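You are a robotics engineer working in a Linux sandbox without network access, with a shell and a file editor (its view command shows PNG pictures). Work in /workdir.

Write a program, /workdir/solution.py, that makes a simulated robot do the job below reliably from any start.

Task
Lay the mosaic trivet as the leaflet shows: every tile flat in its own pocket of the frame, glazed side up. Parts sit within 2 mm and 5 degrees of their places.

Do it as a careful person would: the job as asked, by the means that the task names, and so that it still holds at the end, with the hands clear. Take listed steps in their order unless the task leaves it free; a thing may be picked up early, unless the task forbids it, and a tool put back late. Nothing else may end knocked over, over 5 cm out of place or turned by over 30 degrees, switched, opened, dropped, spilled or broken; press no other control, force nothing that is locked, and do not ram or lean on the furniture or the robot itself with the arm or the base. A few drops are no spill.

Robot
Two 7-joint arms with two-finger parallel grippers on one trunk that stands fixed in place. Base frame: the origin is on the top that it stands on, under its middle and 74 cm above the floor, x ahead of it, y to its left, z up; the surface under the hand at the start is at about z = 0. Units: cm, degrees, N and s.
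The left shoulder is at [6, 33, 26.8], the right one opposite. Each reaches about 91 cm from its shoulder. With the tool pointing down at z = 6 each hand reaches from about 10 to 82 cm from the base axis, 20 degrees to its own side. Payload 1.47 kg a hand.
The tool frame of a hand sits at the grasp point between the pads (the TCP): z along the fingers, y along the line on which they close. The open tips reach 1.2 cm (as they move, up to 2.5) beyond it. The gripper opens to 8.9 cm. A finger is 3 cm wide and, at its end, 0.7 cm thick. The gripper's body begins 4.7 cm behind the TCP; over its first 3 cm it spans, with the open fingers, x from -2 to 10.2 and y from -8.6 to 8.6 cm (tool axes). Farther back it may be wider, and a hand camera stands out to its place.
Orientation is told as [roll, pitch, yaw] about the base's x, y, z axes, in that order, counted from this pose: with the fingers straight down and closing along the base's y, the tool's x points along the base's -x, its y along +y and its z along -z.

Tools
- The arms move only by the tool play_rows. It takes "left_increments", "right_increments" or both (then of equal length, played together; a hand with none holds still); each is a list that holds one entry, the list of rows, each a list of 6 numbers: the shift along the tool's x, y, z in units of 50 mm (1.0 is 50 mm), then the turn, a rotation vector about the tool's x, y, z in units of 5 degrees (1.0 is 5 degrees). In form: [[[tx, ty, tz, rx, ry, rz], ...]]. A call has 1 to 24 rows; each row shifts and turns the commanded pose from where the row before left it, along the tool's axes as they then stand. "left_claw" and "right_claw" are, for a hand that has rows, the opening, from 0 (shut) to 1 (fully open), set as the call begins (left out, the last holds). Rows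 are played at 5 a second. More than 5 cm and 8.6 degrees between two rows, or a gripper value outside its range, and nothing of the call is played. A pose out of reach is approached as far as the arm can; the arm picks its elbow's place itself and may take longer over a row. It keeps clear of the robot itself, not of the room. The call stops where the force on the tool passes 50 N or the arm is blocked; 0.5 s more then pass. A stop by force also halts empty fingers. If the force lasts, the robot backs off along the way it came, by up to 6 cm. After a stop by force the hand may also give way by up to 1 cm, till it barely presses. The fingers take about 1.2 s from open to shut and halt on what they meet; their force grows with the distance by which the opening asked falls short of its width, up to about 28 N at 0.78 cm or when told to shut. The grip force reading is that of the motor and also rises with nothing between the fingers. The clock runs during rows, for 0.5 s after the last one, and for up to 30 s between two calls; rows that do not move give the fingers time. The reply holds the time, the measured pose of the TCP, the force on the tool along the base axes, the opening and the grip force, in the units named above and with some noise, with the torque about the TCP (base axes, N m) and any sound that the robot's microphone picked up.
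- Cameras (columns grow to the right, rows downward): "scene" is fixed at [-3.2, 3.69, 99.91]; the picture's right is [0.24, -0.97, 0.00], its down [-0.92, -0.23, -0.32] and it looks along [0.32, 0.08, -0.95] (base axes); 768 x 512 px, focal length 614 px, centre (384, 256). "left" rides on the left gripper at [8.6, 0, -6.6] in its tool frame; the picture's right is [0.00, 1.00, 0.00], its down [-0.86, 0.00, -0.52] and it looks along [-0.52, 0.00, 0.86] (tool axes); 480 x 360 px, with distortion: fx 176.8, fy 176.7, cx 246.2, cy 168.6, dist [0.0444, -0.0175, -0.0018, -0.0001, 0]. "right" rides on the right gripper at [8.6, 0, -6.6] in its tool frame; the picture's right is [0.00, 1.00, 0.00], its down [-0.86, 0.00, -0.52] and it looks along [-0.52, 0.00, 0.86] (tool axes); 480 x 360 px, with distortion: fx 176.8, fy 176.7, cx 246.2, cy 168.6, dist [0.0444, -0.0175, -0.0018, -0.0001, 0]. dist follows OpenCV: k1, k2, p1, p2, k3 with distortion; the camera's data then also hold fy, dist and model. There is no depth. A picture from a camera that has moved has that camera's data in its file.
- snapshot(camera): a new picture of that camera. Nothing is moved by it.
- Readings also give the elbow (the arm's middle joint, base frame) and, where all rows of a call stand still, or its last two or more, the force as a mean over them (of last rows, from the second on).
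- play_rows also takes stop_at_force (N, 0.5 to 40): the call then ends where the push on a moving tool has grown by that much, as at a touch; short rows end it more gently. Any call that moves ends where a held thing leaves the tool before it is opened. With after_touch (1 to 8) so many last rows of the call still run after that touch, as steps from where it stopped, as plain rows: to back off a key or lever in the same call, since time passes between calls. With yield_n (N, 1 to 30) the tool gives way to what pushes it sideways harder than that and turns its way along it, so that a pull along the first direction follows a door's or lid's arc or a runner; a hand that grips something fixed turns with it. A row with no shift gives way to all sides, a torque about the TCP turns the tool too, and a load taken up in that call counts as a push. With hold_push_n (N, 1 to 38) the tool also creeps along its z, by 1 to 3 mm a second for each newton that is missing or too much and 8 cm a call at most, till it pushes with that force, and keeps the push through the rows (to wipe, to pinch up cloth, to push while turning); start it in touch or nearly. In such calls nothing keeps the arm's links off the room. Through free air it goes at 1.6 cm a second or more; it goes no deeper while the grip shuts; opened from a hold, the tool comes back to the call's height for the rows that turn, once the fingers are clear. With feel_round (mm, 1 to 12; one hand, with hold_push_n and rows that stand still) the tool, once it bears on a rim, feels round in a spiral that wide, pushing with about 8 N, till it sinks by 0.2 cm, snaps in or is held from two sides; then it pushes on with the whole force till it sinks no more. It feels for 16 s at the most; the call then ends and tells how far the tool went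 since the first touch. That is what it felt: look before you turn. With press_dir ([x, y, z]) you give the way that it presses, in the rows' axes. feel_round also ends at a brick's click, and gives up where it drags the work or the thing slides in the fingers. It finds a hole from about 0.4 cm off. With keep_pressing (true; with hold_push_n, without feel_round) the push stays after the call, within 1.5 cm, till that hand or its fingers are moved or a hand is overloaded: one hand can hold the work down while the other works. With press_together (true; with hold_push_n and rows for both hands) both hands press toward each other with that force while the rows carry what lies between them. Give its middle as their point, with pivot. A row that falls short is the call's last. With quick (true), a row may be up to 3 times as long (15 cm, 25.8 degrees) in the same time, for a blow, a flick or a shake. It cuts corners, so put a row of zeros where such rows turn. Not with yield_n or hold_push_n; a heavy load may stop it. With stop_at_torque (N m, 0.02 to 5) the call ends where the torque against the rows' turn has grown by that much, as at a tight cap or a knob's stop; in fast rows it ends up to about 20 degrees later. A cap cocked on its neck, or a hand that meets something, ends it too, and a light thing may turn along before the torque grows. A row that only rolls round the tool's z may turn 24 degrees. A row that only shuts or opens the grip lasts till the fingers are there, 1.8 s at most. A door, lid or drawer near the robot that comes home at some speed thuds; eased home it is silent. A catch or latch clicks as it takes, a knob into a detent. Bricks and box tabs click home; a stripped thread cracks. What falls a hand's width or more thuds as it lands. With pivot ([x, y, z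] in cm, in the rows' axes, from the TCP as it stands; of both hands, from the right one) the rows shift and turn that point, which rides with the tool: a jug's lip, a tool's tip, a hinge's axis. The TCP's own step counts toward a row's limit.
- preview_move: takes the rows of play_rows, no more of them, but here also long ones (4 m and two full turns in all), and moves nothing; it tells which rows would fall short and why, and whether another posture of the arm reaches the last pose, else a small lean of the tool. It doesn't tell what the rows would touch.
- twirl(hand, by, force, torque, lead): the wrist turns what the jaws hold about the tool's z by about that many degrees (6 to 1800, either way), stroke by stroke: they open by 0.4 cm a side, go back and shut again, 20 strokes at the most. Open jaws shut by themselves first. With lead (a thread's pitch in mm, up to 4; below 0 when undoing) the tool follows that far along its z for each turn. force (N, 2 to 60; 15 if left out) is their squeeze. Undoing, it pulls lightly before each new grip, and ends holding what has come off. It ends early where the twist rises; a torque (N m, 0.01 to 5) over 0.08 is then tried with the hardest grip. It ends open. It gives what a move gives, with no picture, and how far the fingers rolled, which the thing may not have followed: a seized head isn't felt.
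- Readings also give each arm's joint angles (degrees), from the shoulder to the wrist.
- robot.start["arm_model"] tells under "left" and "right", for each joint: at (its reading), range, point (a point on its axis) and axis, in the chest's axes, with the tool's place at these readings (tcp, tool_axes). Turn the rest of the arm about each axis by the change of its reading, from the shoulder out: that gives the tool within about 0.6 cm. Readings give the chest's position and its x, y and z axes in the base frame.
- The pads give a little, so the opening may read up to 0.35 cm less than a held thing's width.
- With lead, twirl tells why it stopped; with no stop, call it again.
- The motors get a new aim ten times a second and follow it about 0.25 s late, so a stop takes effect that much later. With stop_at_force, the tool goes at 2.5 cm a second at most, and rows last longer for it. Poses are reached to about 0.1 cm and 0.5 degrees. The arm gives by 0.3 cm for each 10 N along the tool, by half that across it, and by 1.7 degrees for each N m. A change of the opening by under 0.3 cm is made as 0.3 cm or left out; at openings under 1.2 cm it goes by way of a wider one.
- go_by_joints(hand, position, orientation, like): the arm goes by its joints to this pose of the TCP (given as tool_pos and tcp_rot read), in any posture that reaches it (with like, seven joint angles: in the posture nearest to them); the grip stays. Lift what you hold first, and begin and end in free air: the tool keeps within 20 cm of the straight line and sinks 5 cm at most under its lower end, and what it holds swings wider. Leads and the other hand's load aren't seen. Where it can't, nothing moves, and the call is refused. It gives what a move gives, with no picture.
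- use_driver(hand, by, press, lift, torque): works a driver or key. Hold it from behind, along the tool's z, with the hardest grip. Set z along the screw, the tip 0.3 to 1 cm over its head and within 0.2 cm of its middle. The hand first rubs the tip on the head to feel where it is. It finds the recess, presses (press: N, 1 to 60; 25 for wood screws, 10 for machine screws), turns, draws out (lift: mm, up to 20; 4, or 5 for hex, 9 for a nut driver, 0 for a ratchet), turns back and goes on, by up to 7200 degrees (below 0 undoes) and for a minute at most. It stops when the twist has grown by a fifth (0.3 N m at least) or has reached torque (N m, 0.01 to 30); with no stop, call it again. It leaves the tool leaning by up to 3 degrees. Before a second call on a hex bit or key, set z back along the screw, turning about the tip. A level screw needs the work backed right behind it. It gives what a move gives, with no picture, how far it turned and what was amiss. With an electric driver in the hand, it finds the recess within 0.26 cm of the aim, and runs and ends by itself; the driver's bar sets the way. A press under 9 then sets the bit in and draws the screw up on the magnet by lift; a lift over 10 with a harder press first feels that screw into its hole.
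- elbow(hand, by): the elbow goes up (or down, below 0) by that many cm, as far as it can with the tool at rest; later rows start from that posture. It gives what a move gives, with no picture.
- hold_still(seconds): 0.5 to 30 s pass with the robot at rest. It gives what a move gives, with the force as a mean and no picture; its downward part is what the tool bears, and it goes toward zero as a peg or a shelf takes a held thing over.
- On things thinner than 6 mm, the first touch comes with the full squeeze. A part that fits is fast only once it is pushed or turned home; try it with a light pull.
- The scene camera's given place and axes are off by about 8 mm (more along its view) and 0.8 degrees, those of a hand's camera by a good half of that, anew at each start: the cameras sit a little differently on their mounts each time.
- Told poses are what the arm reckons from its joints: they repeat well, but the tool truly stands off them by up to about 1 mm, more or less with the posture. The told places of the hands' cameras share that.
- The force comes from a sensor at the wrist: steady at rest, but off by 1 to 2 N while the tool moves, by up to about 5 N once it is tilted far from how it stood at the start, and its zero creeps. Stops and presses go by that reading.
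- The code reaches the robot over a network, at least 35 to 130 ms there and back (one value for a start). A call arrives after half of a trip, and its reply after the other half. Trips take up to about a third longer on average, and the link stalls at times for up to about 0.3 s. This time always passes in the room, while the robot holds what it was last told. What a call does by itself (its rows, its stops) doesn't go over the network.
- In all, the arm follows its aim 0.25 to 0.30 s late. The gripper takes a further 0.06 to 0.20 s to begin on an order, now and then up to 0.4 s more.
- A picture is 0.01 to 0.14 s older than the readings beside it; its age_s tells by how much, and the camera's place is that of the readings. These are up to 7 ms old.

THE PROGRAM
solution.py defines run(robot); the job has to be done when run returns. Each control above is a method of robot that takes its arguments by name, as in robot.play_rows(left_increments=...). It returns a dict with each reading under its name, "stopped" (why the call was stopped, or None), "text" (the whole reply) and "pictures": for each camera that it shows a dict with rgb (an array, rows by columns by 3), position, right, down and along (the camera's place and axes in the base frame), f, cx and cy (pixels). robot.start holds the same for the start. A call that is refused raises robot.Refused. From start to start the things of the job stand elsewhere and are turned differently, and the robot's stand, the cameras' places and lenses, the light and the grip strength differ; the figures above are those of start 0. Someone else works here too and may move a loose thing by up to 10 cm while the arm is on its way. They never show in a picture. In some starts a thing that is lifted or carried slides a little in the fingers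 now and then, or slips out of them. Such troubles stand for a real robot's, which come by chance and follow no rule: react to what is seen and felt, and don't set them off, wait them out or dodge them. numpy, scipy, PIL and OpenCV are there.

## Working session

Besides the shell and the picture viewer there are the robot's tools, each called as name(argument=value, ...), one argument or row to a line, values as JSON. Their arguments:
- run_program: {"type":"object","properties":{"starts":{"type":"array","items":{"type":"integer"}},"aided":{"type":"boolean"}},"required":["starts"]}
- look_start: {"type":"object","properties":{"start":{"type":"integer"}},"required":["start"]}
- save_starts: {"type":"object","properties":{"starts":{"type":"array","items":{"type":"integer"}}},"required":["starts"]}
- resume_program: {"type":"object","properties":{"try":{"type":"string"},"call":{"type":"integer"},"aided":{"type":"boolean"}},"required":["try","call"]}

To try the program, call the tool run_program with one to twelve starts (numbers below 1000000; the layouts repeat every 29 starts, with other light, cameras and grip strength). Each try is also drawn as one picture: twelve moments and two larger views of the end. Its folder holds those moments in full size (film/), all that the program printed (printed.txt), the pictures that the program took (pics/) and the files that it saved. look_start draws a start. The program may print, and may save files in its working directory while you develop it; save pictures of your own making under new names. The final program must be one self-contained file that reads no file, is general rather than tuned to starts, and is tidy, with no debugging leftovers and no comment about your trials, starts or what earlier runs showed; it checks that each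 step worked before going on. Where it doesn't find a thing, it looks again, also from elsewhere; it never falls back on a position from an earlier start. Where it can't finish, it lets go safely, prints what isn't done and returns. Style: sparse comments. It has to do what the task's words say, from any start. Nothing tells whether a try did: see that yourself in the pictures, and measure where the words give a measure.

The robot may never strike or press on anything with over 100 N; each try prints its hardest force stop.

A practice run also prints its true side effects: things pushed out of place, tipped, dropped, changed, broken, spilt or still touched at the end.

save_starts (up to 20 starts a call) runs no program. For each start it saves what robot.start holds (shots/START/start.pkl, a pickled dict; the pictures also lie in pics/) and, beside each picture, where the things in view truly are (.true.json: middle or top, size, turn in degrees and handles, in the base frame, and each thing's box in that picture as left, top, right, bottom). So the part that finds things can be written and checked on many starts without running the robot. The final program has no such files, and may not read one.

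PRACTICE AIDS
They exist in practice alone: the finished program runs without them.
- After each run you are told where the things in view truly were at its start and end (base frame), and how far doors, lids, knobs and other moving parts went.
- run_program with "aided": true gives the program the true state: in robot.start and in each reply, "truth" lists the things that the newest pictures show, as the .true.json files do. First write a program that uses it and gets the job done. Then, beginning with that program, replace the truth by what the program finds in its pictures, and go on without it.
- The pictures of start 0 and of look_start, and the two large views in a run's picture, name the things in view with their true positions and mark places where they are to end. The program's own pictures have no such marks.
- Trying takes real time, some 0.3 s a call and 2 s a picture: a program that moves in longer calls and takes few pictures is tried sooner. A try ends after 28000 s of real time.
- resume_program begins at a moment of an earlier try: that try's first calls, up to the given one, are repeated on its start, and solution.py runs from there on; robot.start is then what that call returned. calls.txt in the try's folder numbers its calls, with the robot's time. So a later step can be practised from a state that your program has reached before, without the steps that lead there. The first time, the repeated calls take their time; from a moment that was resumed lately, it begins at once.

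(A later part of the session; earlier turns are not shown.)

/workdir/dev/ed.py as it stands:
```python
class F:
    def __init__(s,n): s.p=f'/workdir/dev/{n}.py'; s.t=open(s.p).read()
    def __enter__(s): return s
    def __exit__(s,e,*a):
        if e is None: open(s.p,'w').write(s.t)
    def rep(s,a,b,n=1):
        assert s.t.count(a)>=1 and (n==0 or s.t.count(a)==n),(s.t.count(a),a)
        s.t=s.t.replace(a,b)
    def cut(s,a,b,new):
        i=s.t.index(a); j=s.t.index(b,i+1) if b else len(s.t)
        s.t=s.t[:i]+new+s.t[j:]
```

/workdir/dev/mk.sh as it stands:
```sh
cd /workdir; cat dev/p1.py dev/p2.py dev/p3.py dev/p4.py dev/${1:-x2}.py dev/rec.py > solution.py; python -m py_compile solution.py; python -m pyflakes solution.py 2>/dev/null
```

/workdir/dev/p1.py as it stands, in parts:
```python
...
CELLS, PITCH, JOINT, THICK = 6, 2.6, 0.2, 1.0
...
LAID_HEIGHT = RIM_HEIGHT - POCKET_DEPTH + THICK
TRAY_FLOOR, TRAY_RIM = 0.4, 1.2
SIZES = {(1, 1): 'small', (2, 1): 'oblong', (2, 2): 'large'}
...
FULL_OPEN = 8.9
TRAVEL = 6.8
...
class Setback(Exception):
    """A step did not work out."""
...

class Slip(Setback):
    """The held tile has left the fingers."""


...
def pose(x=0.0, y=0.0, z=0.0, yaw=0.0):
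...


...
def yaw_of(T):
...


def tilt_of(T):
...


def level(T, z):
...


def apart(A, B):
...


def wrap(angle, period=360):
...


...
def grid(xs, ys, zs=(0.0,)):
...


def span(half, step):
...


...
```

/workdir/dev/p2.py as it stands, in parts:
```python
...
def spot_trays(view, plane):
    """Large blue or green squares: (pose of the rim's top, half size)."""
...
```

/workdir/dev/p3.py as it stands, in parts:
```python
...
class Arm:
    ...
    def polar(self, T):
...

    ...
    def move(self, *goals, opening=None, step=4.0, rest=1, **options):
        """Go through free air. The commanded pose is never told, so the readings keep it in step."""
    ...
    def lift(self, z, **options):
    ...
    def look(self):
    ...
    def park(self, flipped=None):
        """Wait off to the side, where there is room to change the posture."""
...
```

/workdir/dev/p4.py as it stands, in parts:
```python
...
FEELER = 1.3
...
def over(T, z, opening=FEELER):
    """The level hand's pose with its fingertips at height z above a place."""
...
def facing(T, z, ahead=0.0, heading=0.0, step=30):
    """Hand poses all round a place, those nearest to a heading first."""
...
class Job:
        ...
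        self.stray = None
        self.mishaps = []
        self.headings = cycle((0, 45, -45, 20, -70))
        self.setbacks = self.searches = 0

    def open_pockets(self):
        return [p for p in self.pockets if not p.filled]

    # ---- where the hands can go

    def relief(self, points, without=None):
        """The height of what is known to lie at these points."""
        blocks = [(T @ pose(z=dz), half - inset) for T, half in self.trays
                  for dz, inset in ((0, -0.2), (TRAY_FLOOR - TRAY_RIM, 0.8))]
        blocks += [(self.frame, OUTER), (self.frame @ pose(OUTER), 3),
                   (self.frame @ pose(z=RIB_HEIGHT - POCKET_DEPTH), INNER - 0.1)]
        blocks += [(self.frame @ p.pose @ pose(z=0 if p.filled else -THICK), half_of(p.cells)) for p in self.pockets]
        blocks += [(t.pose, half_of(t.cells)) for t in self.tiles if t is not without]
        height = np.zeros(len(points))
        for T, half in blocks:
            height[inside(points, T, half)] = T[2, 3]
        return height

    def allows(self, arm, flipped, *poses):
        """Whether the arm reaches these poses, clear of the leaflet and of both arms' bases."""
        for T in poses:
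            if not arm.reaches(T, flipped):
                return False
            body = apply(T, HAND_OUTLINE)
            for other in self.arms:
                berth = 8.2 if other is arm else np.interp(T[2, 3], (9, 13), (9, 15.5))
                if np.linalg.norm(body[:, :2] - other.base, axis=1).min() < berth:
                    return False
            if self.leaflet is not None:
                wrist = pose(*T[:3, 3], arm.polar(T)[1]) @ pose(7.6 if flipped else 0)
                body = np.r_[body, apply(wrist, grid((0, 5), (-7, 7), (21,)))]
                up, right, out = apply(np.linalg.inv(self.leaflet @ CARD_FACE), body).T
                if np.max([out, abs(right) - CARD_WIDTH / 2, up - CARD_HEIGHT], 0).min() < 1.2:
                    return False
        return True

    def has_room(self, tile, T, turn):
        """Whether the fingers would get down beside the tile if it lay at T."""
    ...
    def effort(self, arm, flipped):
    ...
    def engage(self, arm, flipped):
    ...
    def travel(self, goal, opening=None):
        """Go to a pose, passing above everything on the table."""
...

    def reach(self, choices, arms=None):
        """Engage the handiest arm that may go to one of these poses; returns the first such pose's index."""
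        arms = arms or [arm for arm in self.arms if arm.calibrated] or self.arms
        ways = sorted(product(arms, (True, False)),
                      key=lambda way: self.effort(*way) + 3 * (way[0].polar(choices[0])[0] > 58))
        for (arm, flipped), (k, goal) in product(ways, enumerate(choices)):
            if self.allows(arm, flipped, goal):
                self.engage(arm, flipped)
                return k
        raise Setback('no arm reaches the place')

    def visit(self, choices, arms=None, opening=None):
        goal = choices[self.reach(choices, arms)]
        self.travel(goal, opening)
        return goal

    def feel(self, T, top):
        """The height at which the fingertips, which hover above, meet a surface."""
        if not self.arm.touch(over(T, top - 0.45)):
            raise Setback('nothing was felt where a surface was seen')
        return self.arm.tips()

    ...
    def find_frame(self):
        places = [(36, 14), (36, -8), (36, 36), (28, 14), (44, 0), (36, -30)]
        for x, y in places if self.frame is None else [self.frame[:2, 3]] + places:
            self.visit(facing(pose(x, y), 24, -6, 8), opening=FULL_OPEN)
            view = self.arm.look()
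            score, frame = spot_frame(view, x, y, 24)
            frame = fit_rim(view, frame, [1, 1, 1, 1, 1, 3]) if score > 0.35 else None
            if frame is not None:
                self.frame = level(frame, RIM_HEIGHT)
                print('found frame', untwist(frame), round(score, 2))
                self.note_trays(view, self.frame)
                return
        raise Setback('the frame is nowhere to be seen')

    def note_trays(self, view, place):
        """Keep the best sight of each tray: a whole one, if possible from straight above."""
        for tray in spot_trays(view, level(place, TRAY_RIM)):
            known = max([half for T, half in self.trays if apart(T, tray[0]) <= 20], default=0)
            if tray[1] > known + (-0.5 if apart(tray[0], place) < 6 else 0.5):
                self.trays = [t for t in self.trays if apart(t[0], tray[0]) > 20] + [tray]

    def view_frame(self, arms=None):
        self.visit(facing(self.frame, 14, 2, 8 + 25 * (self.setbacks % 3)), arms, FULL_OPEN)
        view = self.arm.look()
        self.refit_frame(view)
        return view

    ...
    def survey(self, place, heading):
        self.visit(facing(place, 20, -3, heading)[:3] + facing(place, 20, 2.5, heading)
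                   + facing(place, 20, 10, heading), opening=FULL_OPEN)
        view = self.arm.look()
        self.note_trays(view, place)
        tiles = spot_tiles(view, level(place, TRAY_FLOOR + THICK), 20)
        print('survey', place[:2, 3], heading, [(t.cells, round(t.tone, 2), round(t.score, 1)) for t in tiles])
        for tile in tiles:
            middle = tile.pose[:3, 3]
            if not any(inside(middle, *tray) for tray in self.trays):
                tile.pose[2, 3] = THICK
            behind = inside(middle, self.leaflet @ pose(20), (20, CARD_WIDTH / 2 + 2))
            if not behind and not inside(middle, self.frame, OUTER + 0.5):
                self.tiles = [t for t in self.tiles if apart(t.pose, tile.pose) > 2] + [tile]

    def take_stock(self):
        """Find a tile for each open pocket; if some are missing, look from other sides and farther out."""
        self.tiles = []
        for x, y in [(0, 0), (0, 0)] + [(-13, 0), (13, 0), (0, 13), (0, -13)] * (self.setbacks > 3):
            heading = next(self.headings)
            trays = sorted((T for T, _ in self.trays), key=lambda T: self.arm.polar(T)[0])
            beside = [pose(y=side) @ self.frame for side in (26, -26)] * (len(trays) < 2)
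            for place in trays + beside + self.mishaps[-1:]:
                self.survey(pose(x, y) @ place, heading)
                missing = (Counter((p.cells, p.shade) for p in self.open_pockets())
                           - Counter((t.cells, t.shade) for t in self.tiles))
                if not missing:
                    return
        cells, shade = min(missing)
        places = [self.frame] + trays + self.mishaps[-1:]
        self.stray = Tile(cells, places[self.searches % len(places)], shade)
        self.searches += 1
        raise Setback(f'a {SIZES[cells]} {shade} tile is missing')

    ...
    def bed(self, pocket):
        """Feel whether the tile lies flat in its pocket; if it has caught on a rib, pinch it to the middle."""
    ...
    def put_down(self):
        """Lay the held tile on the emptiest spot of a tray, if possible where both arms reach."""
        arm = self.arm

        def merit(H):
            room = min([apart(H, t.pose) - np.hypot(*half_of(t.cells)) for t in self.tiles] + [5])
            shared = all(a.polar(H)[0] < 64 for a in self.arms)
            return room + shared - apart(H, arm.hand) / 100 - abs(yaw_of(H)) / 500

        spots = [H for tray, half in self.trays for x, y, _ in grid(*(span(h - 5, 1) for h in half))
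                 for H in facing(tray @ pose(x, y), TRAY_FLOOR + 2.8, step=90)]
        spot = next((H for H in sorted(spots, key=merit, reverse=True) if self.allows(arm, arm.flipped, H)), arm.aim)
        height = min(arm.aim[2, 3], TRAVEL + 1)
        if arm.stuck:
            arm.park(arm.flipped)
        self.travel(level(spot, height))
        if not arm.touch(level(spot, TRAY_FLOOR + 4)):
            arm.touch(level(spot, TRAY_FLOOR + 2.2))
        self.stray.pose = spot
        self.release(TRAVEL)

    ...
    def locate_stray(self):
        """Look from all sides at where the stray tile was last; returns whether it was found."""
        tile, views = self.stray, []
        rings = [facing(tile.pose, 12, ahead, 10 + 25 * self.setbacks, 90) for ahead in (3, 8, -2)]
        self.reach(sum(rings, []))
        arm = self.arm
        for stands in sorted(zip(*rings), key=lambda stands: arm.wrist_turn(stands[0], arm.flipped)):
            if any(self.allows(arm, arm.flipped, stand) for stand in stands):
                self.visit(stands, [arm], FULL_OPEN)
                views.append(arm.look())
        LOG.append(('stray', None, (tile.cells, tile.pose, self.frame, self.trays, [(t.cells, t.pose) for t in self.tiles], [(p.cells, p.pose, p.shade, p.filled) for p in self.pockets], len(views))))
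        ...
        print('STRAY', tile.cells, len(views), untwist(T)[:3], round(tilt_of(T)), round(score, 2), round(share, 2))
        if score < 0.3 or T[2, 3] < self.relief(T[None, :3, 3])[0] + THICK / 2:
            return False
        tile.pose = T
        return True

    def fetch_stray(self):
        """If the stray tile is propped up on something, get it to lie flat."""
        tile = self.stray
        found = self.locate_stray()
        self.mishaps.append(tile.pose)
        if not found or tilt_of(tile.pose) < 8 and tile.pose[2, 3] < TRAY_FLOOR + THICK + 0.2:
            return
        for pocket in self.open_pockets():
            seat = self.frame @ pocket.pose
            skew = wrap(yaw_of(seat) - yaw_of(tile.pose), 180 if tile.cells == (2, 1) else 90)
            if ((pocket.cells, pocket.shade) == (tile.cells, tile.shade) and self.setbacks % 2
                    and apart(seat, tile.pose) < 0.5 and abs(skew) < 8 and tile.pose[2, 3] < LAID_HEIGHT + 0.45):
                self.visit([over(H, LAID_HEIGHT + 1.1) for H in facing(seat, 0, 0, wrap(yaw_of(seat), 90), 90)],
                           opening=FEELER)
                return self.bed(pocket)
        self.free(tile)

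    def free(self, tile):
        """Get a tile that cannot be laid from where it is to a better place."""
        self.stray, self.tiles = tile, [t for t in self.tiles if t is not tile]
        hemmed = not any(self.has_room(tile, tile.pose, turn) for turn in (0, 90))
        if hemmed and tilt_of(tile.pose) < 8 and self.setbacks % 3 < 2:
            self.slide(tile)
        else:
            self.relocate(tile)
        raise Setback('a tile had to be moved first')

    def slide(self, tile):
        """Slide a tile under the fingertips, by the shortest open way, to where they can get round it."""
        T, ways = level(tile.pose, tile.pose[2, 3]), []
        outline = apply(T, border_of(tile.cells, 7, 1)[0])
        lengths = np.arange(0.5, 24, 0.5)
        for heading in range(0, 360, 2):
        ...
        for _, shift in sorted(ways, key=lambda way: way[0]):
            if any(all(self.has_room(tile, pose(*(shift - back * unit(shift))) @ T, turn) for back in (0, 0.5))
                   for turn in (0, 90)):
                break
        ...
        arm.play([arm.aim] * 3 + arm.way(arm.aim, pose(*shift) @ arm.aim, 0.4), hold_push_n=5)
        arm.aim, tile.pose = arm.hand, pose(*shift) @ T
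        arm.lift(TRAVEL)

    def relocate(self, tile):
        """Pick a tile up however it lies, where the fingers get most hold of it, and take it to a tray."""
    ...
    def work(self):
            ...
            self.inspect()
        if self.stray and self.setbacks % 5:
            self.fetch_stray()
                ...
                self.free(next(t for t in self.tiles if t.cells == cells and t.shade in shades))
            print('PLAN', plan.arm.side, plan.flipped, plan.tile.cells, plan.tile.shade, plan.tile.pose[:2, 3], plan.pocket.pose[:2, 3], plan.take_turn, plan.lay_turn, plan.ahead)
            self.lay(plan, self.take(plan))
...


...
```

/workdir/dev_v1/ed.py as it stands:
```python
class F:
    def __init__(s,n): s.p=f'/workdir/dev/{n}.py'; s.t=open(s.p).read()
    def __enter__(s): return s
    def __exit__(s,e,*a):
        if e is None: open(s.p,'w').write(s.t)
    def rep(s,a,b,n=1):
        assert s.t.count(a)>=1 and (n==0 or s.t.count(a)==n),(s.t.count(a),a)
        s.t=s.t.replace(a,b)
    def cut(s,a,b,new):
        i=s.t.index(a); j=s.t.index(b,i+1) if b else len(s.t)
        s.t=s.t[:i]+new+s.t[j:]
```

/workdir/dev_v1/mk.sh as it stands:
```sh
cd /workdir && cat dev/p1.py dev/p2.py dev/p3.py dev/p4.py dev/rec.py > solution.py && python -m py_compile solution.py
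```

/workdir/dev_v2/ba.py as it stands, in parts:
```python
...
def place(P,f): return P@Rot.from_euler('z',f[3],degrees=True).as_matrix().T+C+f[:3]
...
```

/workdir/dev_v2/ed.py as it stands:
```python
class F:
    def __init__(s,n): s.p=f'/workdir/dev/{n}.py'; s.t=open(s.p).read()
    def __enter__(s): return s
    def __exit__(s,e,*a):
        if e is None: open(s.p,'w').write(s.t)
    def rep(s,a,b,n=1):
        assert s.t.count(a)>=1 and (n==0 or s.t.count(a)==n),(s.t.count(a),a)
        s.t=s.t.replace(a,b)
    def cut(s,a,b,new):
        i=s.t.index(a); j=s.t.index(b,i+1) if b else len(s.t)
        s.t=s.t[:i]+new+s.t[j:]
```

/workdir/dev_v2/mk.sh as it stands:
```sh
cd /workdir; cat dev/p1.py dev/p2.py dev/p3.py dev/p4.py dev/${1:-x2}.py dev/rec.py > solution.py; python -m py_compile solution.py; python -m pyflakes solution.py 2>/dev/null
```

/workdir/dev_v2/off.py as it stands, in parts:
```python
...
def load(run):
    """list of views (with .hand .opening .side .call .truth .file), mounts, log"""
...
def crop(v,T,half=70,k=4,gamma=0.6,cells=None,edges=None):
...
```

```bash
cd /workdir && cat > /tmp/e.py <<'E'
import sys; sys.path.insert(0,'/workdir/dev')
from ed import F
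with F('p1') as f:
    f.rep('''class Slip(Setback):''','''class OutOfReach(Setback):
    """No arm may go to a place."""


class Slip(Setback):''')
with F('p4') as f:
    f.cut("            for other in self.arms:\n                berth","            if self.leaflet is not None","""            own, other = (np.linalg.norm(body[:, :2] - a.base, axis=1).min() for a in (arm, self.partner(arm)))
            if own < 8.2 or other < np.interp(T[2, 3], (9, 13), (10.5, 15.5)) or self.partner(arm).polar(T)[0] < 20.5:
                return False
""")
    f.rep("    # ---- where the hands can go\n","""    def partner(self, arm):
        return self.arms[arm is self.arms[0]]

    # ---- where the hands can go
""")
    f.rep("""        for other in self.arms:
            if other is not arm:
                other.park()
""","        self.partner(arm).park()\n")
    f.cut("    def reach(self","    def feel",'''    def reach(self, choices, arms=None):
        """Engage the arm that is handiest for these poses; returns those that it may go to."""
        arms = arms or [arm for arm in self.arms if arm.calibrated] or self.arms
        allowed = {way: [H for H in choices if self.allows(*way, H)] for way in product(arms, (True, False))}
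        ways = [way for way in allowed if allowed[way]]
        if not ways:
            raise OutOfReach('no arm reaches the place')
        way = min(ways, key=lambda way: self.effort(*way) - 7 * min(len(allowed[way]) / len(choices), 0.6)
                  + 3 * (way[0].polar(choices[0])[0] > 58))
        self.engage(*way)
        return allowed[way]

    def visit(self, choices, arms=None, opening=None):
        goal = self.reach(choices, arms)[0]
        self.travel(goal, opening)
        return goal

''')
    f.cut('        """Keep the best sight',"    def view_frame",'''        """Keep the first sight of each tray until there is one from straight above."""
        for tray in spot_trays(view, level(place, TRAY_RIM)):
            others = [t for t in self.trays if apart(t[0], tray[0]) > 20]
            if len(others) == len(self.trays) or apart(tray[0], place) < 11:
                self.trays = others + [tray]

''')
    f.cut("        self.visit(facing(place, 20, -3","        view = self.arm.look()\n        self.note_trays(view, place)","""        arms = [min((arm for arm in self.arms if arm.calibrated), key=lambda arm: arm.polar(place)[0])]
        self.visit(facing(place, 20, -3, heading)[:3] + facing(place, 21, 2.5, heading), arms, FULL_OPEN)
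""")
    f.rep("                self.survey(pose(x, y) @ place, heading)\n","                with suppress(OutOfReach):\n                    self.survey(pose(x, y) @ place, heading)\n")
    f.rep("grid(*(span(h - 5, 1) for h in half))","grid(span(half - 5, 1), span(half - 5, 1))")
    f.rep("(TRAY_FLOOR - TRAY_RIM, 0.8)","(TRAY_FLOOR - TRAY_RIM, 0.7)")
    f.rep("if score < 0.3 or","if score < 0.4 or")
    f.rep("f'a {SIZES[cells]} {shade} tile is missing'","f'a tile is missing ({SIZES[cells]}, {shade})'")
    f.cut("    def fetch_stray","    def slide",'''    def fetch_stray(self):
        """If the stray tile is propped up on something, get it to lie flat; returns whether that is settled."""
        tile = self.stray
        found = self.locate_stray()
        self.mishaps.append(tile.pose)
        if not found or tilt_of(tile.pose) < 8 and tile.pose[2, 3] < TRAY_FLOOR + THICK + 0.2:
            return True
        for pocket in self.open_pockets():
            seat = self.frame @ pocket.pose
            skew = wrap(yaw_of(seat) - yaw_of(tile.pose), 180 if tile.cells == (2, 1) else 90)
            if ((pocket.cells, pocket.shade) == (tile.cells, tile.shade) and self.setbacks % 2
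                    and apart(seat, tile.pose) < 0.5 and abs(skew) < 8 and tile.pose[2, 3] < LAID_HEIGHT + 0.45):
                self.visit([over(H, LAID_HEIGHT + 1.1) for H in facing(seat, 0, 0, wrap(yaw_of(seat), 90), 90)],
                           opening=FEELER)
                self.bed(pocket)
                return True
        self.free(tile)
        return False

    def free(self, tile):
        """Get a tile that cannot be laid from where it is to a better place."""
        self.stray, self.tiles = tile, [t for t in self.tiles if t is not tile]
        hemmed = not any(self.has_room(tile, tile.pose, turn) for turn in (0, 90))
        if hemmed and tilt_of(tile.pose) < 8 and self.setbacks % 4 < 3:
            self.slide(tile)
        else:
            self.relocate(tile)

''')
    f.rep("for back in (0, 0.5))","for back in (0, 0.8))")
    f.rep("""        arm.aim, tile.pose = arm.hand, pose(*shift) @ T
        arm.lift(TRAVEL)
""","""        arm.aim, tile.pose = arm.hand, pose(*shift) @ T
        with suppress(Stopped):
            arm.lift(TRAVEL)
""")
    f.rep("lengths = np.arange(0.5, 24, 0.5)","lengths = np.arange(1, 24, 0.5)")
    f.cut("        if self.stray and self.setbacks % 5:","            print('PLAN'",'''        if self.stray and self.setbacks % 5 and not self.fetch_stray() and not self.fetch_stray():
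            raise Setback('a stray tile does not come to lie flat')
        self.take_stock()
        while self.open_pockets():
            cells = min(p.cells for p in self.open_pockets())
            plan = self.plan(cells) or self.make_way(cells)
''')
    f.rep("""        self.tiles = []
        for x, y in [(0""","""        self.tiles, self.stray = [], None
        for x, y in [(0""")
    f.rep("    def slide(self",'''    def make_way(self, cells):
        """Move one of the tiles that are due, none of which can be laid as it lies, and plan again."""
        shades = [p.shade for p in self.open_pockets() if p.cells == cells]
        due = [t for t in self.tiles if t.cells == cells and t.shade in shades]
        self.free(due[self.setbacks % len(due)])
        self.take_stock()
        plan = self.plan(cells)
        if plan is None:
            raise Setback('the fingers get no hold of the tiles that are due')
        return plan

    def slide(self''')
E
python /tmp/e.py && bash dev/mk.sh
```

```text
(no output)
```

```bash
cd /workdir && cat > dev/x4.py <<'E'

_state = {}
def FAULT(job):
    rng = _state.setdefault('rng', np.random.default_rng(int(1000 * job.robot.start['left_tool_pos'][0] + job.robot.start['pictures']['left']['rgb'].sum())))
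    key = len(job.open_pockets())
    if key in _state:
        return np.eye(4)
    _state[key] = 1
    u, arm = rng.random(), job.arm
    if u < 0.3:
        for _ in range(20):
            k = rng.random()
            y = rng.choice([-1, 1]) * (11 + rng.normal() * 0.8) if k < 0.45 else rng.uniform(-9, 9) if k < 0.8 else rng.uniform(-30, 30)
            H = pose(*(job.frame @ pose(rng.uniform(-9, 9), y))[:2, 3], TRAVEL, yaw_of(arm.aim) + rng.uniform(-40, 40))
            if job.allows(arm, arm.flipped, H):
                arm.move(H)
                arm.held_width = 0
                print('DROP', H[:2, 3].round(1))
                with suppress(Stopped):
                    arm.move(pose(*rng.normal(size=2) * 1.5) @ H, opening=arm.opening + 0.6, step=0.7)
                raise Slip('dropped on purpose')
    elif u < 0.5:
        a, r = rng.uniform(0, 6.3), rng.uniform(0.12, 0.3)
        print('OFF', round(r, 2))
        return pose(r * np.cos(a), r * np.sin(a), 0, rng.normal() * 1.5)
    return np.eye(4)
E
python - <<'E'
import sys; sys.path.insert(0,'/workdir/dev')
from ed import F
with F('rec') as f:
    f.rep("if str(a[0])[:1].isupper() and a[0] != 'PLAN':","if str(a[0])[:4] in ('The ', 'Not '):")
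E
bash dev/mk.sh x4
```

```text
(no output)
```

run_program(
  starts=[42,43,44,45,46,47],
  aided=true,
)

```text
start 42: the program ran to its end; ended at 3658 s after 1416 calls; force stops 0; side effects: none; picture: runs/021_start42/film.png
truly, at the start (base frame, cm): trivet frame middle [31.0, 15.0, 1.1], turned -90.0 degrees; large black tile middle [35.7, 50.0, 0.9], turned -40.0 degrees; large white tile middle [38.6, -2.7, 0.9], turned -87.0 degrees; large grey tile middle [22.3, 33.3, 0.9], turned -88.0 degrees; large black tile middle [22.3, -18.7, 0.9], turned 114.0 degrees; oblong white tile middle [37.7, 33.3, 0.9], turned -84.0 degrees; oblong black tile middle [36.2, -16.8, 0.9], turned -62.0 degrees; oblong white tile middle [27.6, 43.3, 0.9], turned -13.0 degrees; oblong black tile middle [30.7, -10.2, 0.9], turned -98.0 degrees; oblong white tile middle [22.3, 48.7, 0.9], turned -94.0 degrees; oblong grey tile middle [23.3, -2.3, 0.9], turned -8.0 degrees; small grey tile middle [35.5, 40.5, 0.9], turned 11.0 degrees; small grey tile middle [36.3, -9.6, 0.9], turned -165.0 degrees; small white tile middle [28.2, 51.6, 0.9], turned 49.0 degrees; small grey tile middle [30.9, -2.5, 0.9], turned -98.0 degrees; small black tile middle [30.0, 33.3, 0.9], turned -86.0 degrees
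truly, at the end (base frame, cm): trivet frame middle [31.1, 14.8, 1.1], turned -91.0 degrees; large black tile middle [34.9, 19.9, 2.0], turned 88.0 degrees; large white tile middle [32.1, 9.6, 2.0], turned -91.0 degrees; large grey tile middle [27.1, 17.5, 2.0], turned -1.0 degrees; large black tile middle [24.2, 9.8, 2.0], turned 178.0 degrees; oblong white tile middle [24.3, 13.7, 2.0], turned -1.0 degrees; oblong black tile middle [36.0, 12.1, 2.0], turned 89.0 degrees; oblong white tile middle [29.7, 21.4, 2.0], turned -1.0 degrees; oblong black tile middle [30.9, 14.8, 2.0], turned -91.0 degrees; oblong white tile middle [34.8, 16.0, 2.0], turned -1.0 degrees; oblong grey tile middle [23.2, 20.1, 2.0], turned 89.0 degrees; small grey tile middle [28.2, 13.5, 2.0], turned -1.0 degrees; small grey tile middle [36.0, 8.2, 2.0], turned -91.0 degrees; small white tile middle [23.1, 16.3, 2.0], turned -1.0 degrees; small grey tile middle [28.2, 8.3, 2.0], turned -91.0 degrees; small black tile middle [28.2, 10.9, 2.0], turned -91.0 degrees
[1416] The mosaic is laid.

start 43: the program ran to its end; ended at 2451 s after 837 calls; force stops 0; side effects: none; picture: runs/021_start43/film.png
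truly, at the start (base frame, cm): trivet frame middle [31.0, 5.0, 1.1], turned -90.0 degrees; large black tile middle [37.7, 38.7, 0.9], turned -4.0 degrees; large white tile middle [38.6, -13.2, 0.9], turned -87.0 degrees; large grey tile middle [22.3, 23.3, 0.9], turned -88.0 degrees; large black tile middle [22.8, -28.1, 0.9], turned 5.0 degrees; oblong white tile middle [37.7, 23.3, 0.9], turned -84.0 degrees; oblong black tile middle [38.2, -28.5, 0.9], turned -98.0 degrees; oblong white tile middle [31.4, 28.3, 0.9], turned -169.0 degrees; oblong black tile middle [33.5, -22.3, 0.9], turned 19.0 degrees; oblong white tile middle [22.1, 40.8, 0.9], turned 62.0 degrees; oblong grey tile middle [23.2, -12.7, 0.9], turned -9.0 degrees; small grey tile middle [37.7, 31.0, 0.9], turned -83.0 degrees; small grey tile middle [40.4, -19.0, 0.9], turned 106.0 degrees; small white tile middle [30.0, 38.7, 0.9], turned -5.0 degrees; small grey tile middle [30.9, -12.9, 0.9], turned -98.0 degrees; small black tile middle [30.0, 23.3, 0.9], turned -86.0 degrees
truly, at the end (base frame, cm): trivet frame middle [31.0, 5.0, 1.1], turned -90.0 degrees; large black tile middle [37.7, 38.7, 0.9], turned -4.0 degrees; large white tile middle [38.6, -13.2, 0.9], turned -87.0 degrees; large grey tile middle [22.3, 23.3, 0.9], turned -88.0 degrees; large black tile middle [22.8, -28.1, 0.9], turned 5.0 degrees; oblong white tile middle [37.7, 23.3, 0.9], turned -84.0 degrees; oblong black tile middle [38.2, -28.5, 0.9], turned -98.0 degrees; oblong white tile middle [31.4, 28.3, 0.9], turned -169.0 degrees; oblong black tile middle [33.5, -22.3, 0.9], turned 19.0 degrees; oblong white tile middle [22.1, 40.8, 0.9], turned 62.0 degrees; oblong grey tile middle [23.2, -12.7, 0.9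], turned -9.0 degrees; small grey tile middle [37.7, 31.0, 0.9], turned -83.0 degrees; small grey tile middle [40.4, -19.0, 0.9], turned 106.0 degrees; small white tile middle [30.0, 38.7, 0.9], turned -5.0 degrees; small grey tile middle [33.4, 11.2, 2.9], turned 171.0 degrees; small black tile middle [30.0, 23.3, 0.9], turned -86.0 degrees
[837] Not done: a tile is missing (small, grey). Tiles still to lay: large black, oblong white, small white, oblong

start 44: the program ran to its end; ended at 2389 s after 899 calls; force stops 0; side effects: none; picture: runs/021_start44/film.png
truly, at the start (base frame, cm): trivet frame middle [31.0, 15.0, 1.1], turned -90.0 degrees; large black tile middle [37.7, 48.7, 0.9], turned -4.0 degrees; large white tile middle [37.9, -3.9, 0.9], turned -90.0 degrees; large grey tile middle [22.3, 33.3, 0.9], turned -88.0 degrees; large black tile middle [21.7, -19.7, 0.9], turned 146.0 degrees; oblong white tile middle [37.7, 33.3, 0.9], turned -84.0 degrees; oblong black tile middle [34.9, -16.1, 0.9], turned 17.0 degrees; oblong white tile middle [30.0, 41.0, 0.9], turned -3.0 degrees; oblong black tile middle [29.5, -10.9, 0.9], turned -101.0 degrees; oblong white tile middle [22.3, 48.7, 0.9], turned -94.0 degrees; oblong grey tile middle [22.5, -2.6, 0.9], turned -12.0 degrees; small grey tile middle [37.7, 41.0, 0.9], turned -83.0 degrees; small grey tile middle [28.9, -18.3, 0.9], turned -100.0 degrees; small white tile middle [30.0, 48.7, 0.9], turned -5.0 degrees; small grey tile middle [30.2, -3.2, 0.9], turned -101.0 degrees; small black tile middle [30.0, 33.3, 0.9], turned -86.0 degrees
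truly, at the end (base frame, cm): trivet frame middle [24.8, 14.1, 1.1], turned -90.0 degrees; large black tile middle [18.1, 9.0, 2.0], turned 180.0 degrees; large white tile middle [25.9, 8.9, 2.0], turned -90.0 degrees; large grey tile middle [20.7, 16.8, 2.0], turned 89.0 degrees; large black tile middle [28.6, 19.3, 2.0], turned 90.0 degrees; oblong white tile middle [28.5, 15.4, 2.0], turned -1.0 degrees; oblong black tile middle [29.8, 11.5, 2.0], turned 90.0 degrees; oblong white tile middle [18.1, 12.9, 2.0], turned -1.0 degrees; oblong black tile middle [24.7, 14.1, 2.0], turned 90.0 degrees; oblong white tile middle [23.3, 20.6, 2.0], turned 180.0 degrees; oblong grey tile middle [16.9, 19.4, 2.0], turned 90.0 degrees; small grey tile middle [22.0, 12.8, 2.0], turned -91.0 degrees; small grey tile middle [27.3, 12.8, 2.0], turned 180.0 degrees; small white tile middle [24.6, 18.0, 2.0], turned -1.0 degrees; small grey tile middle [21.9, 7.6, 2.0], turned -90.0 degrees; small black tile middle [19.5, 20.6, 2.0], turned -90.0 degrees
[899] The mosaic is laid.

start 45: the program ran to its end; ended at 2575 s after 932 calls; force stops 0; side effects: none; picture: runs/021_start45/film.png
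truly, at the start (base frame, cm): trivet frame middle [36.0, 15.0, 1.1], turned -90.0 degrees; large black tile middle [40.2, 50.8, 0.9], turned -89.0 degrees; large white tile middle [43.5, -4.0, 0.9], turned -88.0 degrees; large grey tile middle [27.3, 33.3, 0.9], turned -88.0 degrees; large black tile middle [29.0, -17.2, 0.9], turned 60.0 degrees; oblong white tile middle [42.7, 33.3, 0.9], turned -84.0 degrees; oblong black tile middle [45.3, -20.6, 0.9], turned -116.0 degrees; oblong white tile middle [37.8, 41.1, 0.9], turned -72.0 degrees; oblong black tile middle [36.9, -13.9, 0.9], turned -37.0 degrees; oblong white tile middle [25.8, 48.5, 0.9], turned -103.0 degrees; oblong grey tile middle [28.1, -3.3, 0.9], turned -9.0 degrees; small grey tile middle [32.0, 42.4, 0.9], turned 98.0 degrees; small grey tile middle [43.1, -11.7, 0.9], turned -90.0 degrees; small white tile middle [32.6, 51.0, 0.9], turned -53.0 degrees; small grey tile middle [35.8, -3.7, 0.9], turned -99.0 degrees; small black tile middle [35.0, 33.3, 0.9], turned -86.0 degrees
truly, at the end (base frame, cm): trivet frame middle [36.0, 15.0, 1.1], turned -90.0 degrees; large black tile middle [40.2, 50.8, 0.9], turned -89.0 degrees; large white tile middle [41.2, -7.1, 0.9], turned -88.0 degrees; large grey tile middle [27.3, 33.3, 0.9], turned -88.0 degrees; oblong white tile middle [42.7, 33.3, 0.9], turned -84.0 degrees; oblong white tile middle [37.8, 41.1, 0.9], turned -72.0 degrees; oblong black tile middle [36.9, -13.9, 0.9], turned -37.0 degrees; oblong white tile middle [25.8, 48.5, 0.9], turned -103.0 degrees; oblong grey tile middle [28.1, -3.3, 0.9], turned -9.0 degrees; small grey tile middle [27.9, 26.5, 1.2], turned -161.0 degrees; small grey tile middle [33.2, 8.5, 2.0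], turned -180.0 degrees; small white tile middle [32.6, 51.0, 0.9], turned -53.0 degrees; small grey tile middle [33.2, 13.7, 2.0], turned -91.0 degrees; small black tile middle [35.0, 33.3, 0.9], turned -86.0 degrees; small grey tile middle [38.4, 13.7, 2.0], turned 90.0 degrees; small black tile middle [27.3, 41.0, 0.9], turned -90.0 degrees
[932] Not done: a tile is missing (small, grey). Tiles still to lay: large black, oblong white, small white, oblong

start 46: the program ran to its end; ended at 3668 s after 1428 calls; force stops 0; side effects: none; picture: runs/021_start46/film.png
truly, at the start (base frame, cm): trivet frame middle [31.0, 20.0, 1.1], turned -90.0 degrees; large black tile middle [37.7, 53.7, 0.9], turned -4.0 degrees; large white tile middle [37.7, 1.7, 0.9], turned -86.0 degrees; large grey tile middle [22.3, 38.3, 0.9], turned -88.0 degrees; large black tile middle [27.0, -15.5, 0.9], turned 119.0 degrees; oblong white tile middle [37.7, 38.3, 0.9], turned -84.0 degrees; oblong black tile middle [20.9, -13.0, 0.9], turned 87.0 degrees; oblong white tile middle [29.0, 46.8, 0.9], turned 141.0 degrees; oblong black tile middle [28.7, -6.0, 0.9], turned -154.0 degrees; oblong white tile middle [22.3, 53.7, 0.9], turned -94.0 degrees; oblong grey tile middle [22.3, 1.7, 0.9], turned -7.0 degrees; small grey tile middle [35.7, 43.6, 0.9], turned 167.0 degrees; small grey tile middle [41.5, -5.1, 0.9], turned -59.0 degrees; small white tile middle [32.1, 56.7, 0.9], turned 175.0 degrees; small grey tile middle [30.0, 1.7, 0.9], turned -97.0 degrees; small black tile middle [30.0, 38.3, 0.9], turned -86.0 degrees
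truly, at the end (base frame, cm): trivet frame middle [31.0, 20.0, 1.1], turned -90.0 degrees; large black tile middle [37.7, 53.7, 0.9], turned -4.0 degrees; large white tile middle [37.7, 1.7, 0.9], turned -86.0 degrees; large grey tile middle [22.3, 38.3, 0.9], turned -88.0 degrees; oblong white tile middle [24.3, 18.8, 2.0], turned 0.0 degrees; oblong white tile middle [34.1, 9.0, 0.5], turned 179.0 degrees; oblong black tile middle [30.2, 19.3, 2.7], turned -96.0 degrees; oblong white tile middle [29.5, 26.5, 2.0], turned 179.0 degrees; oblong grey tile middle [29.9, 3.2, 0.9], turned 1.0 degrees; small grey tile middle [28.2, 18.7, 2.0], turned 179.0 degrees; small grey tile middle [36.0, 13.5, 2.0], turned 90.0 degrees; small white tile middle [23.0, 21.3, 2.0], turned 91.0 degrees; small grey tile middle [28.2, 13.5, 2.0], turned -90.0 degrees; small black tile middle [28.2, 16.1, 2.0], turned 90.0 degrees; small grey tile middle [33.4, 18.7, 2.0], turned 90.0 degrees; small black tile middle [25.6, 26.5, 2.0], turned 91.0 degrees
[1428] Not done: a tile is missing (oblong, black). Tiles still to lay: large black, oblong grey, large grey, large w

start 47: the program ran to its end; ended at 2562 s after 889 calls; force stops 0; side effects: none; picture: runs/021_start47/film.png
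truly, at the start (base frame, cm): trivet frame middle [31.0, 10.0, 1.1], turned -90.0 degrees; large black tile middle [37.7, 43.7, 0.9], turned -4.0 degrees; large white tile middle [37.7, -8.3, 0.9], turned -86.0 degrees; large grey tile middle [22.3, 28.3, 0.9], turned -88.0 degrees; large black tile middle [23.1, -25.3, 0.9], turned 5.0 degrees; oblong white tile middle [37.7, 28.3, 0.9], turned -84.0 degrees; oblong black tile middle [37.4, -26.9, 0.9], turned -10.0 degrees; oblong white tile middle [32.0, 35.0, 0.9], turned 25.0 degrees; oblong black tile middle [30.0, -16.0, 0.9], turned -96.0 degrees; oblong white tile middle [22.3, 43.7, 0.9], turned -94.0 degrees; oblong grey tile middle [22.3, -8.3, 0.9], turned -7.0 degrees; small grey tile middle [37.7, 36.0, 0.9], turned -83.0 degrees; small grey tile middle [40.6, -15.5, 0.9], turned 111.0 degrees; small white tile middle [29.7, 46.5, 0.9], turned -180.0 degrees; small grey tile middle [30.0, -8.3, 0.9], turned -97.0 degrees; small black tile middle [30.0, 28.3, 0.9], turned -86.0 degrees
truly, at the end (base frame, cm): trivet frame middle [31.0, 10.0, 1.1], turned -90.0 degrees; large black tile middle [37.7, 43.7, 0.9], turned -4.0 degrees; large white tile middle [37.7, -8.3, 0.9], turned -86.0 degrees; large grey tile middle [22.3, 28.3, 0.9], turned -88.0 degrees; large black tile middle [23.1, -25.3, 0.9], turned 5.0 degrees; oblong white tile middle [37.7, 28.3, 0.9], turned -84.0 degrees; oblong black tile middle [37.4, -26.9, 0.9], turned -10.0 degrees; oblong white tile middle [32.0, 35.0, 0.9], turned 25.0 degrees; oblong black tile middle [30.0, -16.0, 0.9], turned -96.0 degrees; oblong white tile middle [22.3, 43.7, 0.9], turned -94.0 degrees; oblong grey tile middle [22.3, -8.3, 0.9],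 turned -7.0 degrees; small grey tile middle [37.7, 36.0, 0.9], turned -83.0 degrees; small grey tile middle [40.6, -15.5, 0.9], turned 111.0 degrees; small white tile middle [29.7, 46.5, 0.9], turned -180.0 degrees; small grey tile middle [28.2, 8.7, 2.0], turned -90.0 degrees; small black tile middle [30.0, 28.3, 0.9], turned -86.0 degrees
[889] Not done: a tile is missing (small, grey). Tiles still to lay: large black, oblong white, small white, oblong
```

```bash
cd /workdir; cat > dev/ev.sh <<'E'
# ev.sh RUN [n] : capitalised events, compact
grep -E '^\[[0-9]+\] [A-Z]' /workdir/runs/$1/trace.txt | grep -v PLAN | sed -E 's/([0-9]\.[0-9])[0-9]{2}/\1/g; s/ +/ /g; s/Setback: (the )?/!/; s/ 0\. -?0\. / /; s/\[ /[/g; s/, /,/g' | grep -v 'on purpose' | cut -c1-62 | head -${2:-200} | tail -n +${3:-1} | tr '\n' ';'; echo
E
for s in 43 45 47; do echo == $s; bash dev/ev.sh 021_start$s 22; done
```

```text
== 43
[70] !a tile is missing (large,grey);[80] STRAY (2,2) 3 [35.9 13.7 3.5] 46 0.09 0.34;[105] !a tile is missing (oblong,white);[114] STRAY (2,1) 3 [22.1 40.78 1.4] 3 0.75 1.1;[140] DROP [33. 12.2];[151] STRAY (1,1) 3 [32.8 28.8 1.1] 1 0.29 0.62;[174] !a tile is missing (small,grey);[184] STRAY (1,1) 3 [30.3 -28.34 1.3] 2 0.32 0.74;[244] !a tile is missing (small,grey);[303] !a tile is missing (small,grey);[313] STRAY (1,1) 3 [40.7 8.7 3.8] 35 0.23 0.27;[367] !a tile is missing (small,grey);[378] STRAY (1,1) 3 [37.9 38.6 2.8] 11 0.31 0.36;[438] !a tile is missing (small,grey);[450] STRAY (1,1) 3 [25.7 -18.0 1.4] 1 0.35 0.91;[498] !a tile is missing (small,grey);[510] STRAY (1,1) 4 [25.7 -18.0 1.4] 0 0.3 1.06;[570] !a tile is missing (small,grey);[631] !a tile is missing (small,grey);[641] STRAY (1,1) 3 [25.7 -18.0 1.4] 1 0.36 0.92;[692] !a tile is missing (small,grey);[706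] STRAY (1,1) 4 [30.0 38.6 1.4] 2 0.28 0.91;
== 45
[4] !it found no way there; nothing moved;[78] OFF 0.17;[167] DROP [29.1 25.6];[182] STRAY (1,1) 4 [35.7 18.9 2.4] 3 0.35 1.05;[209] !a tile is missing (small,grey);[221] STRAY (1,1) 3 [35.6 18.8 2.61 ] 3 0.37 0.88;[244] !a tile is missing (small,grey);[256] STRAY (1,1) 3 [42.0 34.56 2.4] 54 0.39 0.6;[279] !a tile is missing (small,grey);[290] STRAY (1,1) 3 [39.8 -8.4 1.5] 10 0.32 0.33;[338] !a tile is missing (small,grey);[400] !a tile is missing (small,grey);[414] STRAY (1,1) 3 [35.7 18.9 2.5] 4 0.46 0.92;[472] !a tile is missing (small,grey);[484] STRAY (1,1) 3 [33.1 50.0 2.1] 75 0.33 0.65;[533] !a tile is missing (small,grey);[544] STRAY (1,1) 3 [39.9 -8.6 2.1] 35 0.32 0.37;[600] !a tile is missing (small,grey);[614] STRAY (1,1) 3 [39.9 -8.4 1.5] 3 0.31 0.55;[665] !a tile is missing (small,grey);[726] !a tile is missing (small,grey);[741] STRAY (1,1) 3 [42.4 34.6 1.5] 4 0.3 0.76;
== 47
[105] DROP [22.2 -0.3];[120] STRAY (1,1) 4 [24.4 -0.9 0.9] 20 0.32 0.73;[141] !a tile is missing (small,grey);[152] STRAY (1,1) 3 [28.2 8.78 2.7] 6 0.36 0.83;[173] !a tile is missing (small,grey);[184] STRAY (1,1) 3 [22.3 44.9 1.36 ] 2 0.57 0.77;[200] !a tile is missing (small,grey);[212] STRAY (1,1) 3 [32.6 35.8 2.4] 56 0.3 0.7;[273] !a tile is missing (small,grey);[335] !a tile is missing (small,grey);[347] STRAY (1,1) 3 [28.2 8.8 2.6] 8 0.28 0.79;[403] !a tile is missing (small,grey);[416] STRAY (1,1) 3 [38.2 42.3 2.3] 4 0.31 0.36;[479] !a tile is missing (small,grey);[490] STRAY (1,1) 3 [22.7 -19.6 1.46 ] 1 0.39 1.03;[541] !a tile is missing (small,grey);[553] STRAY (1,1) 3 [22.7 -19.7 1.3] 1 0.33 1.08;[613] !a tile is missing (small,grey);[676] !a tile is missing (small,grey);[688] STRAY (1,1) 3 [22.7 -19.7 1.3] 1 0.28 0.98;[742]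 !a tile is missing (small,grey);[755] STRAY (1,1) 3 [37.6 36.0 1.4] 1 0.29 0.85;
```

```bash
cd /workdir && python dev/tr.py 021_start43 33.4 11.2 2 139 152; python dev/tr.py 021_start45 28 26.5 2 166 182; python dev/tr.py 021_start47 23 -0.5 4 104 121; python dev/tr.py 021_start46 30.2 19.3 0.7 1400 1428; cat > dev/sv.py <<'E'
import sys; sys.path.insert(0,'/workdir/dev')
from off import *
rows=[]
for a in sys.argv[1:]:
    run,k,x,y=a.split(':'); k=int(k)
    views,mounts,log=load(run)
    vs=[v for v in views if v.call<=k][-3:]
    rows.append(np.hstack([crop(v,pose(float(x),float(y),1.5),half=50,k=3,gamma=0.8) for v in vs]))
cv2.imwrite('/workdir/v/a.png',np.vstack(rows))
E
python dev/sv.py 021_start43:151:33.4:11.2 021_start45:182:27.9:26.5 021_start47:120:24.4:-0.9
```

```text
140 [('small grey', [33.0, 12.2, 4.5], -93.0, 0, [4.0, 5.0])]
141 [('small grey', [33.4, 11.2, 2.9], 171.0, 90, [1.5, 4.2])]
167 [('small grey', [29.1, 25.6, 4.4], -166.0, 0, [3.9, 4.9])]
168 [('small grey', [27.9, 26.5, 1.2], -161.0, 90, [0.0, 2.4])]
1400 [('oblong black', [30.2, 19.3, 2.7], -96.0, 27, [1.5, 3.9])]
```

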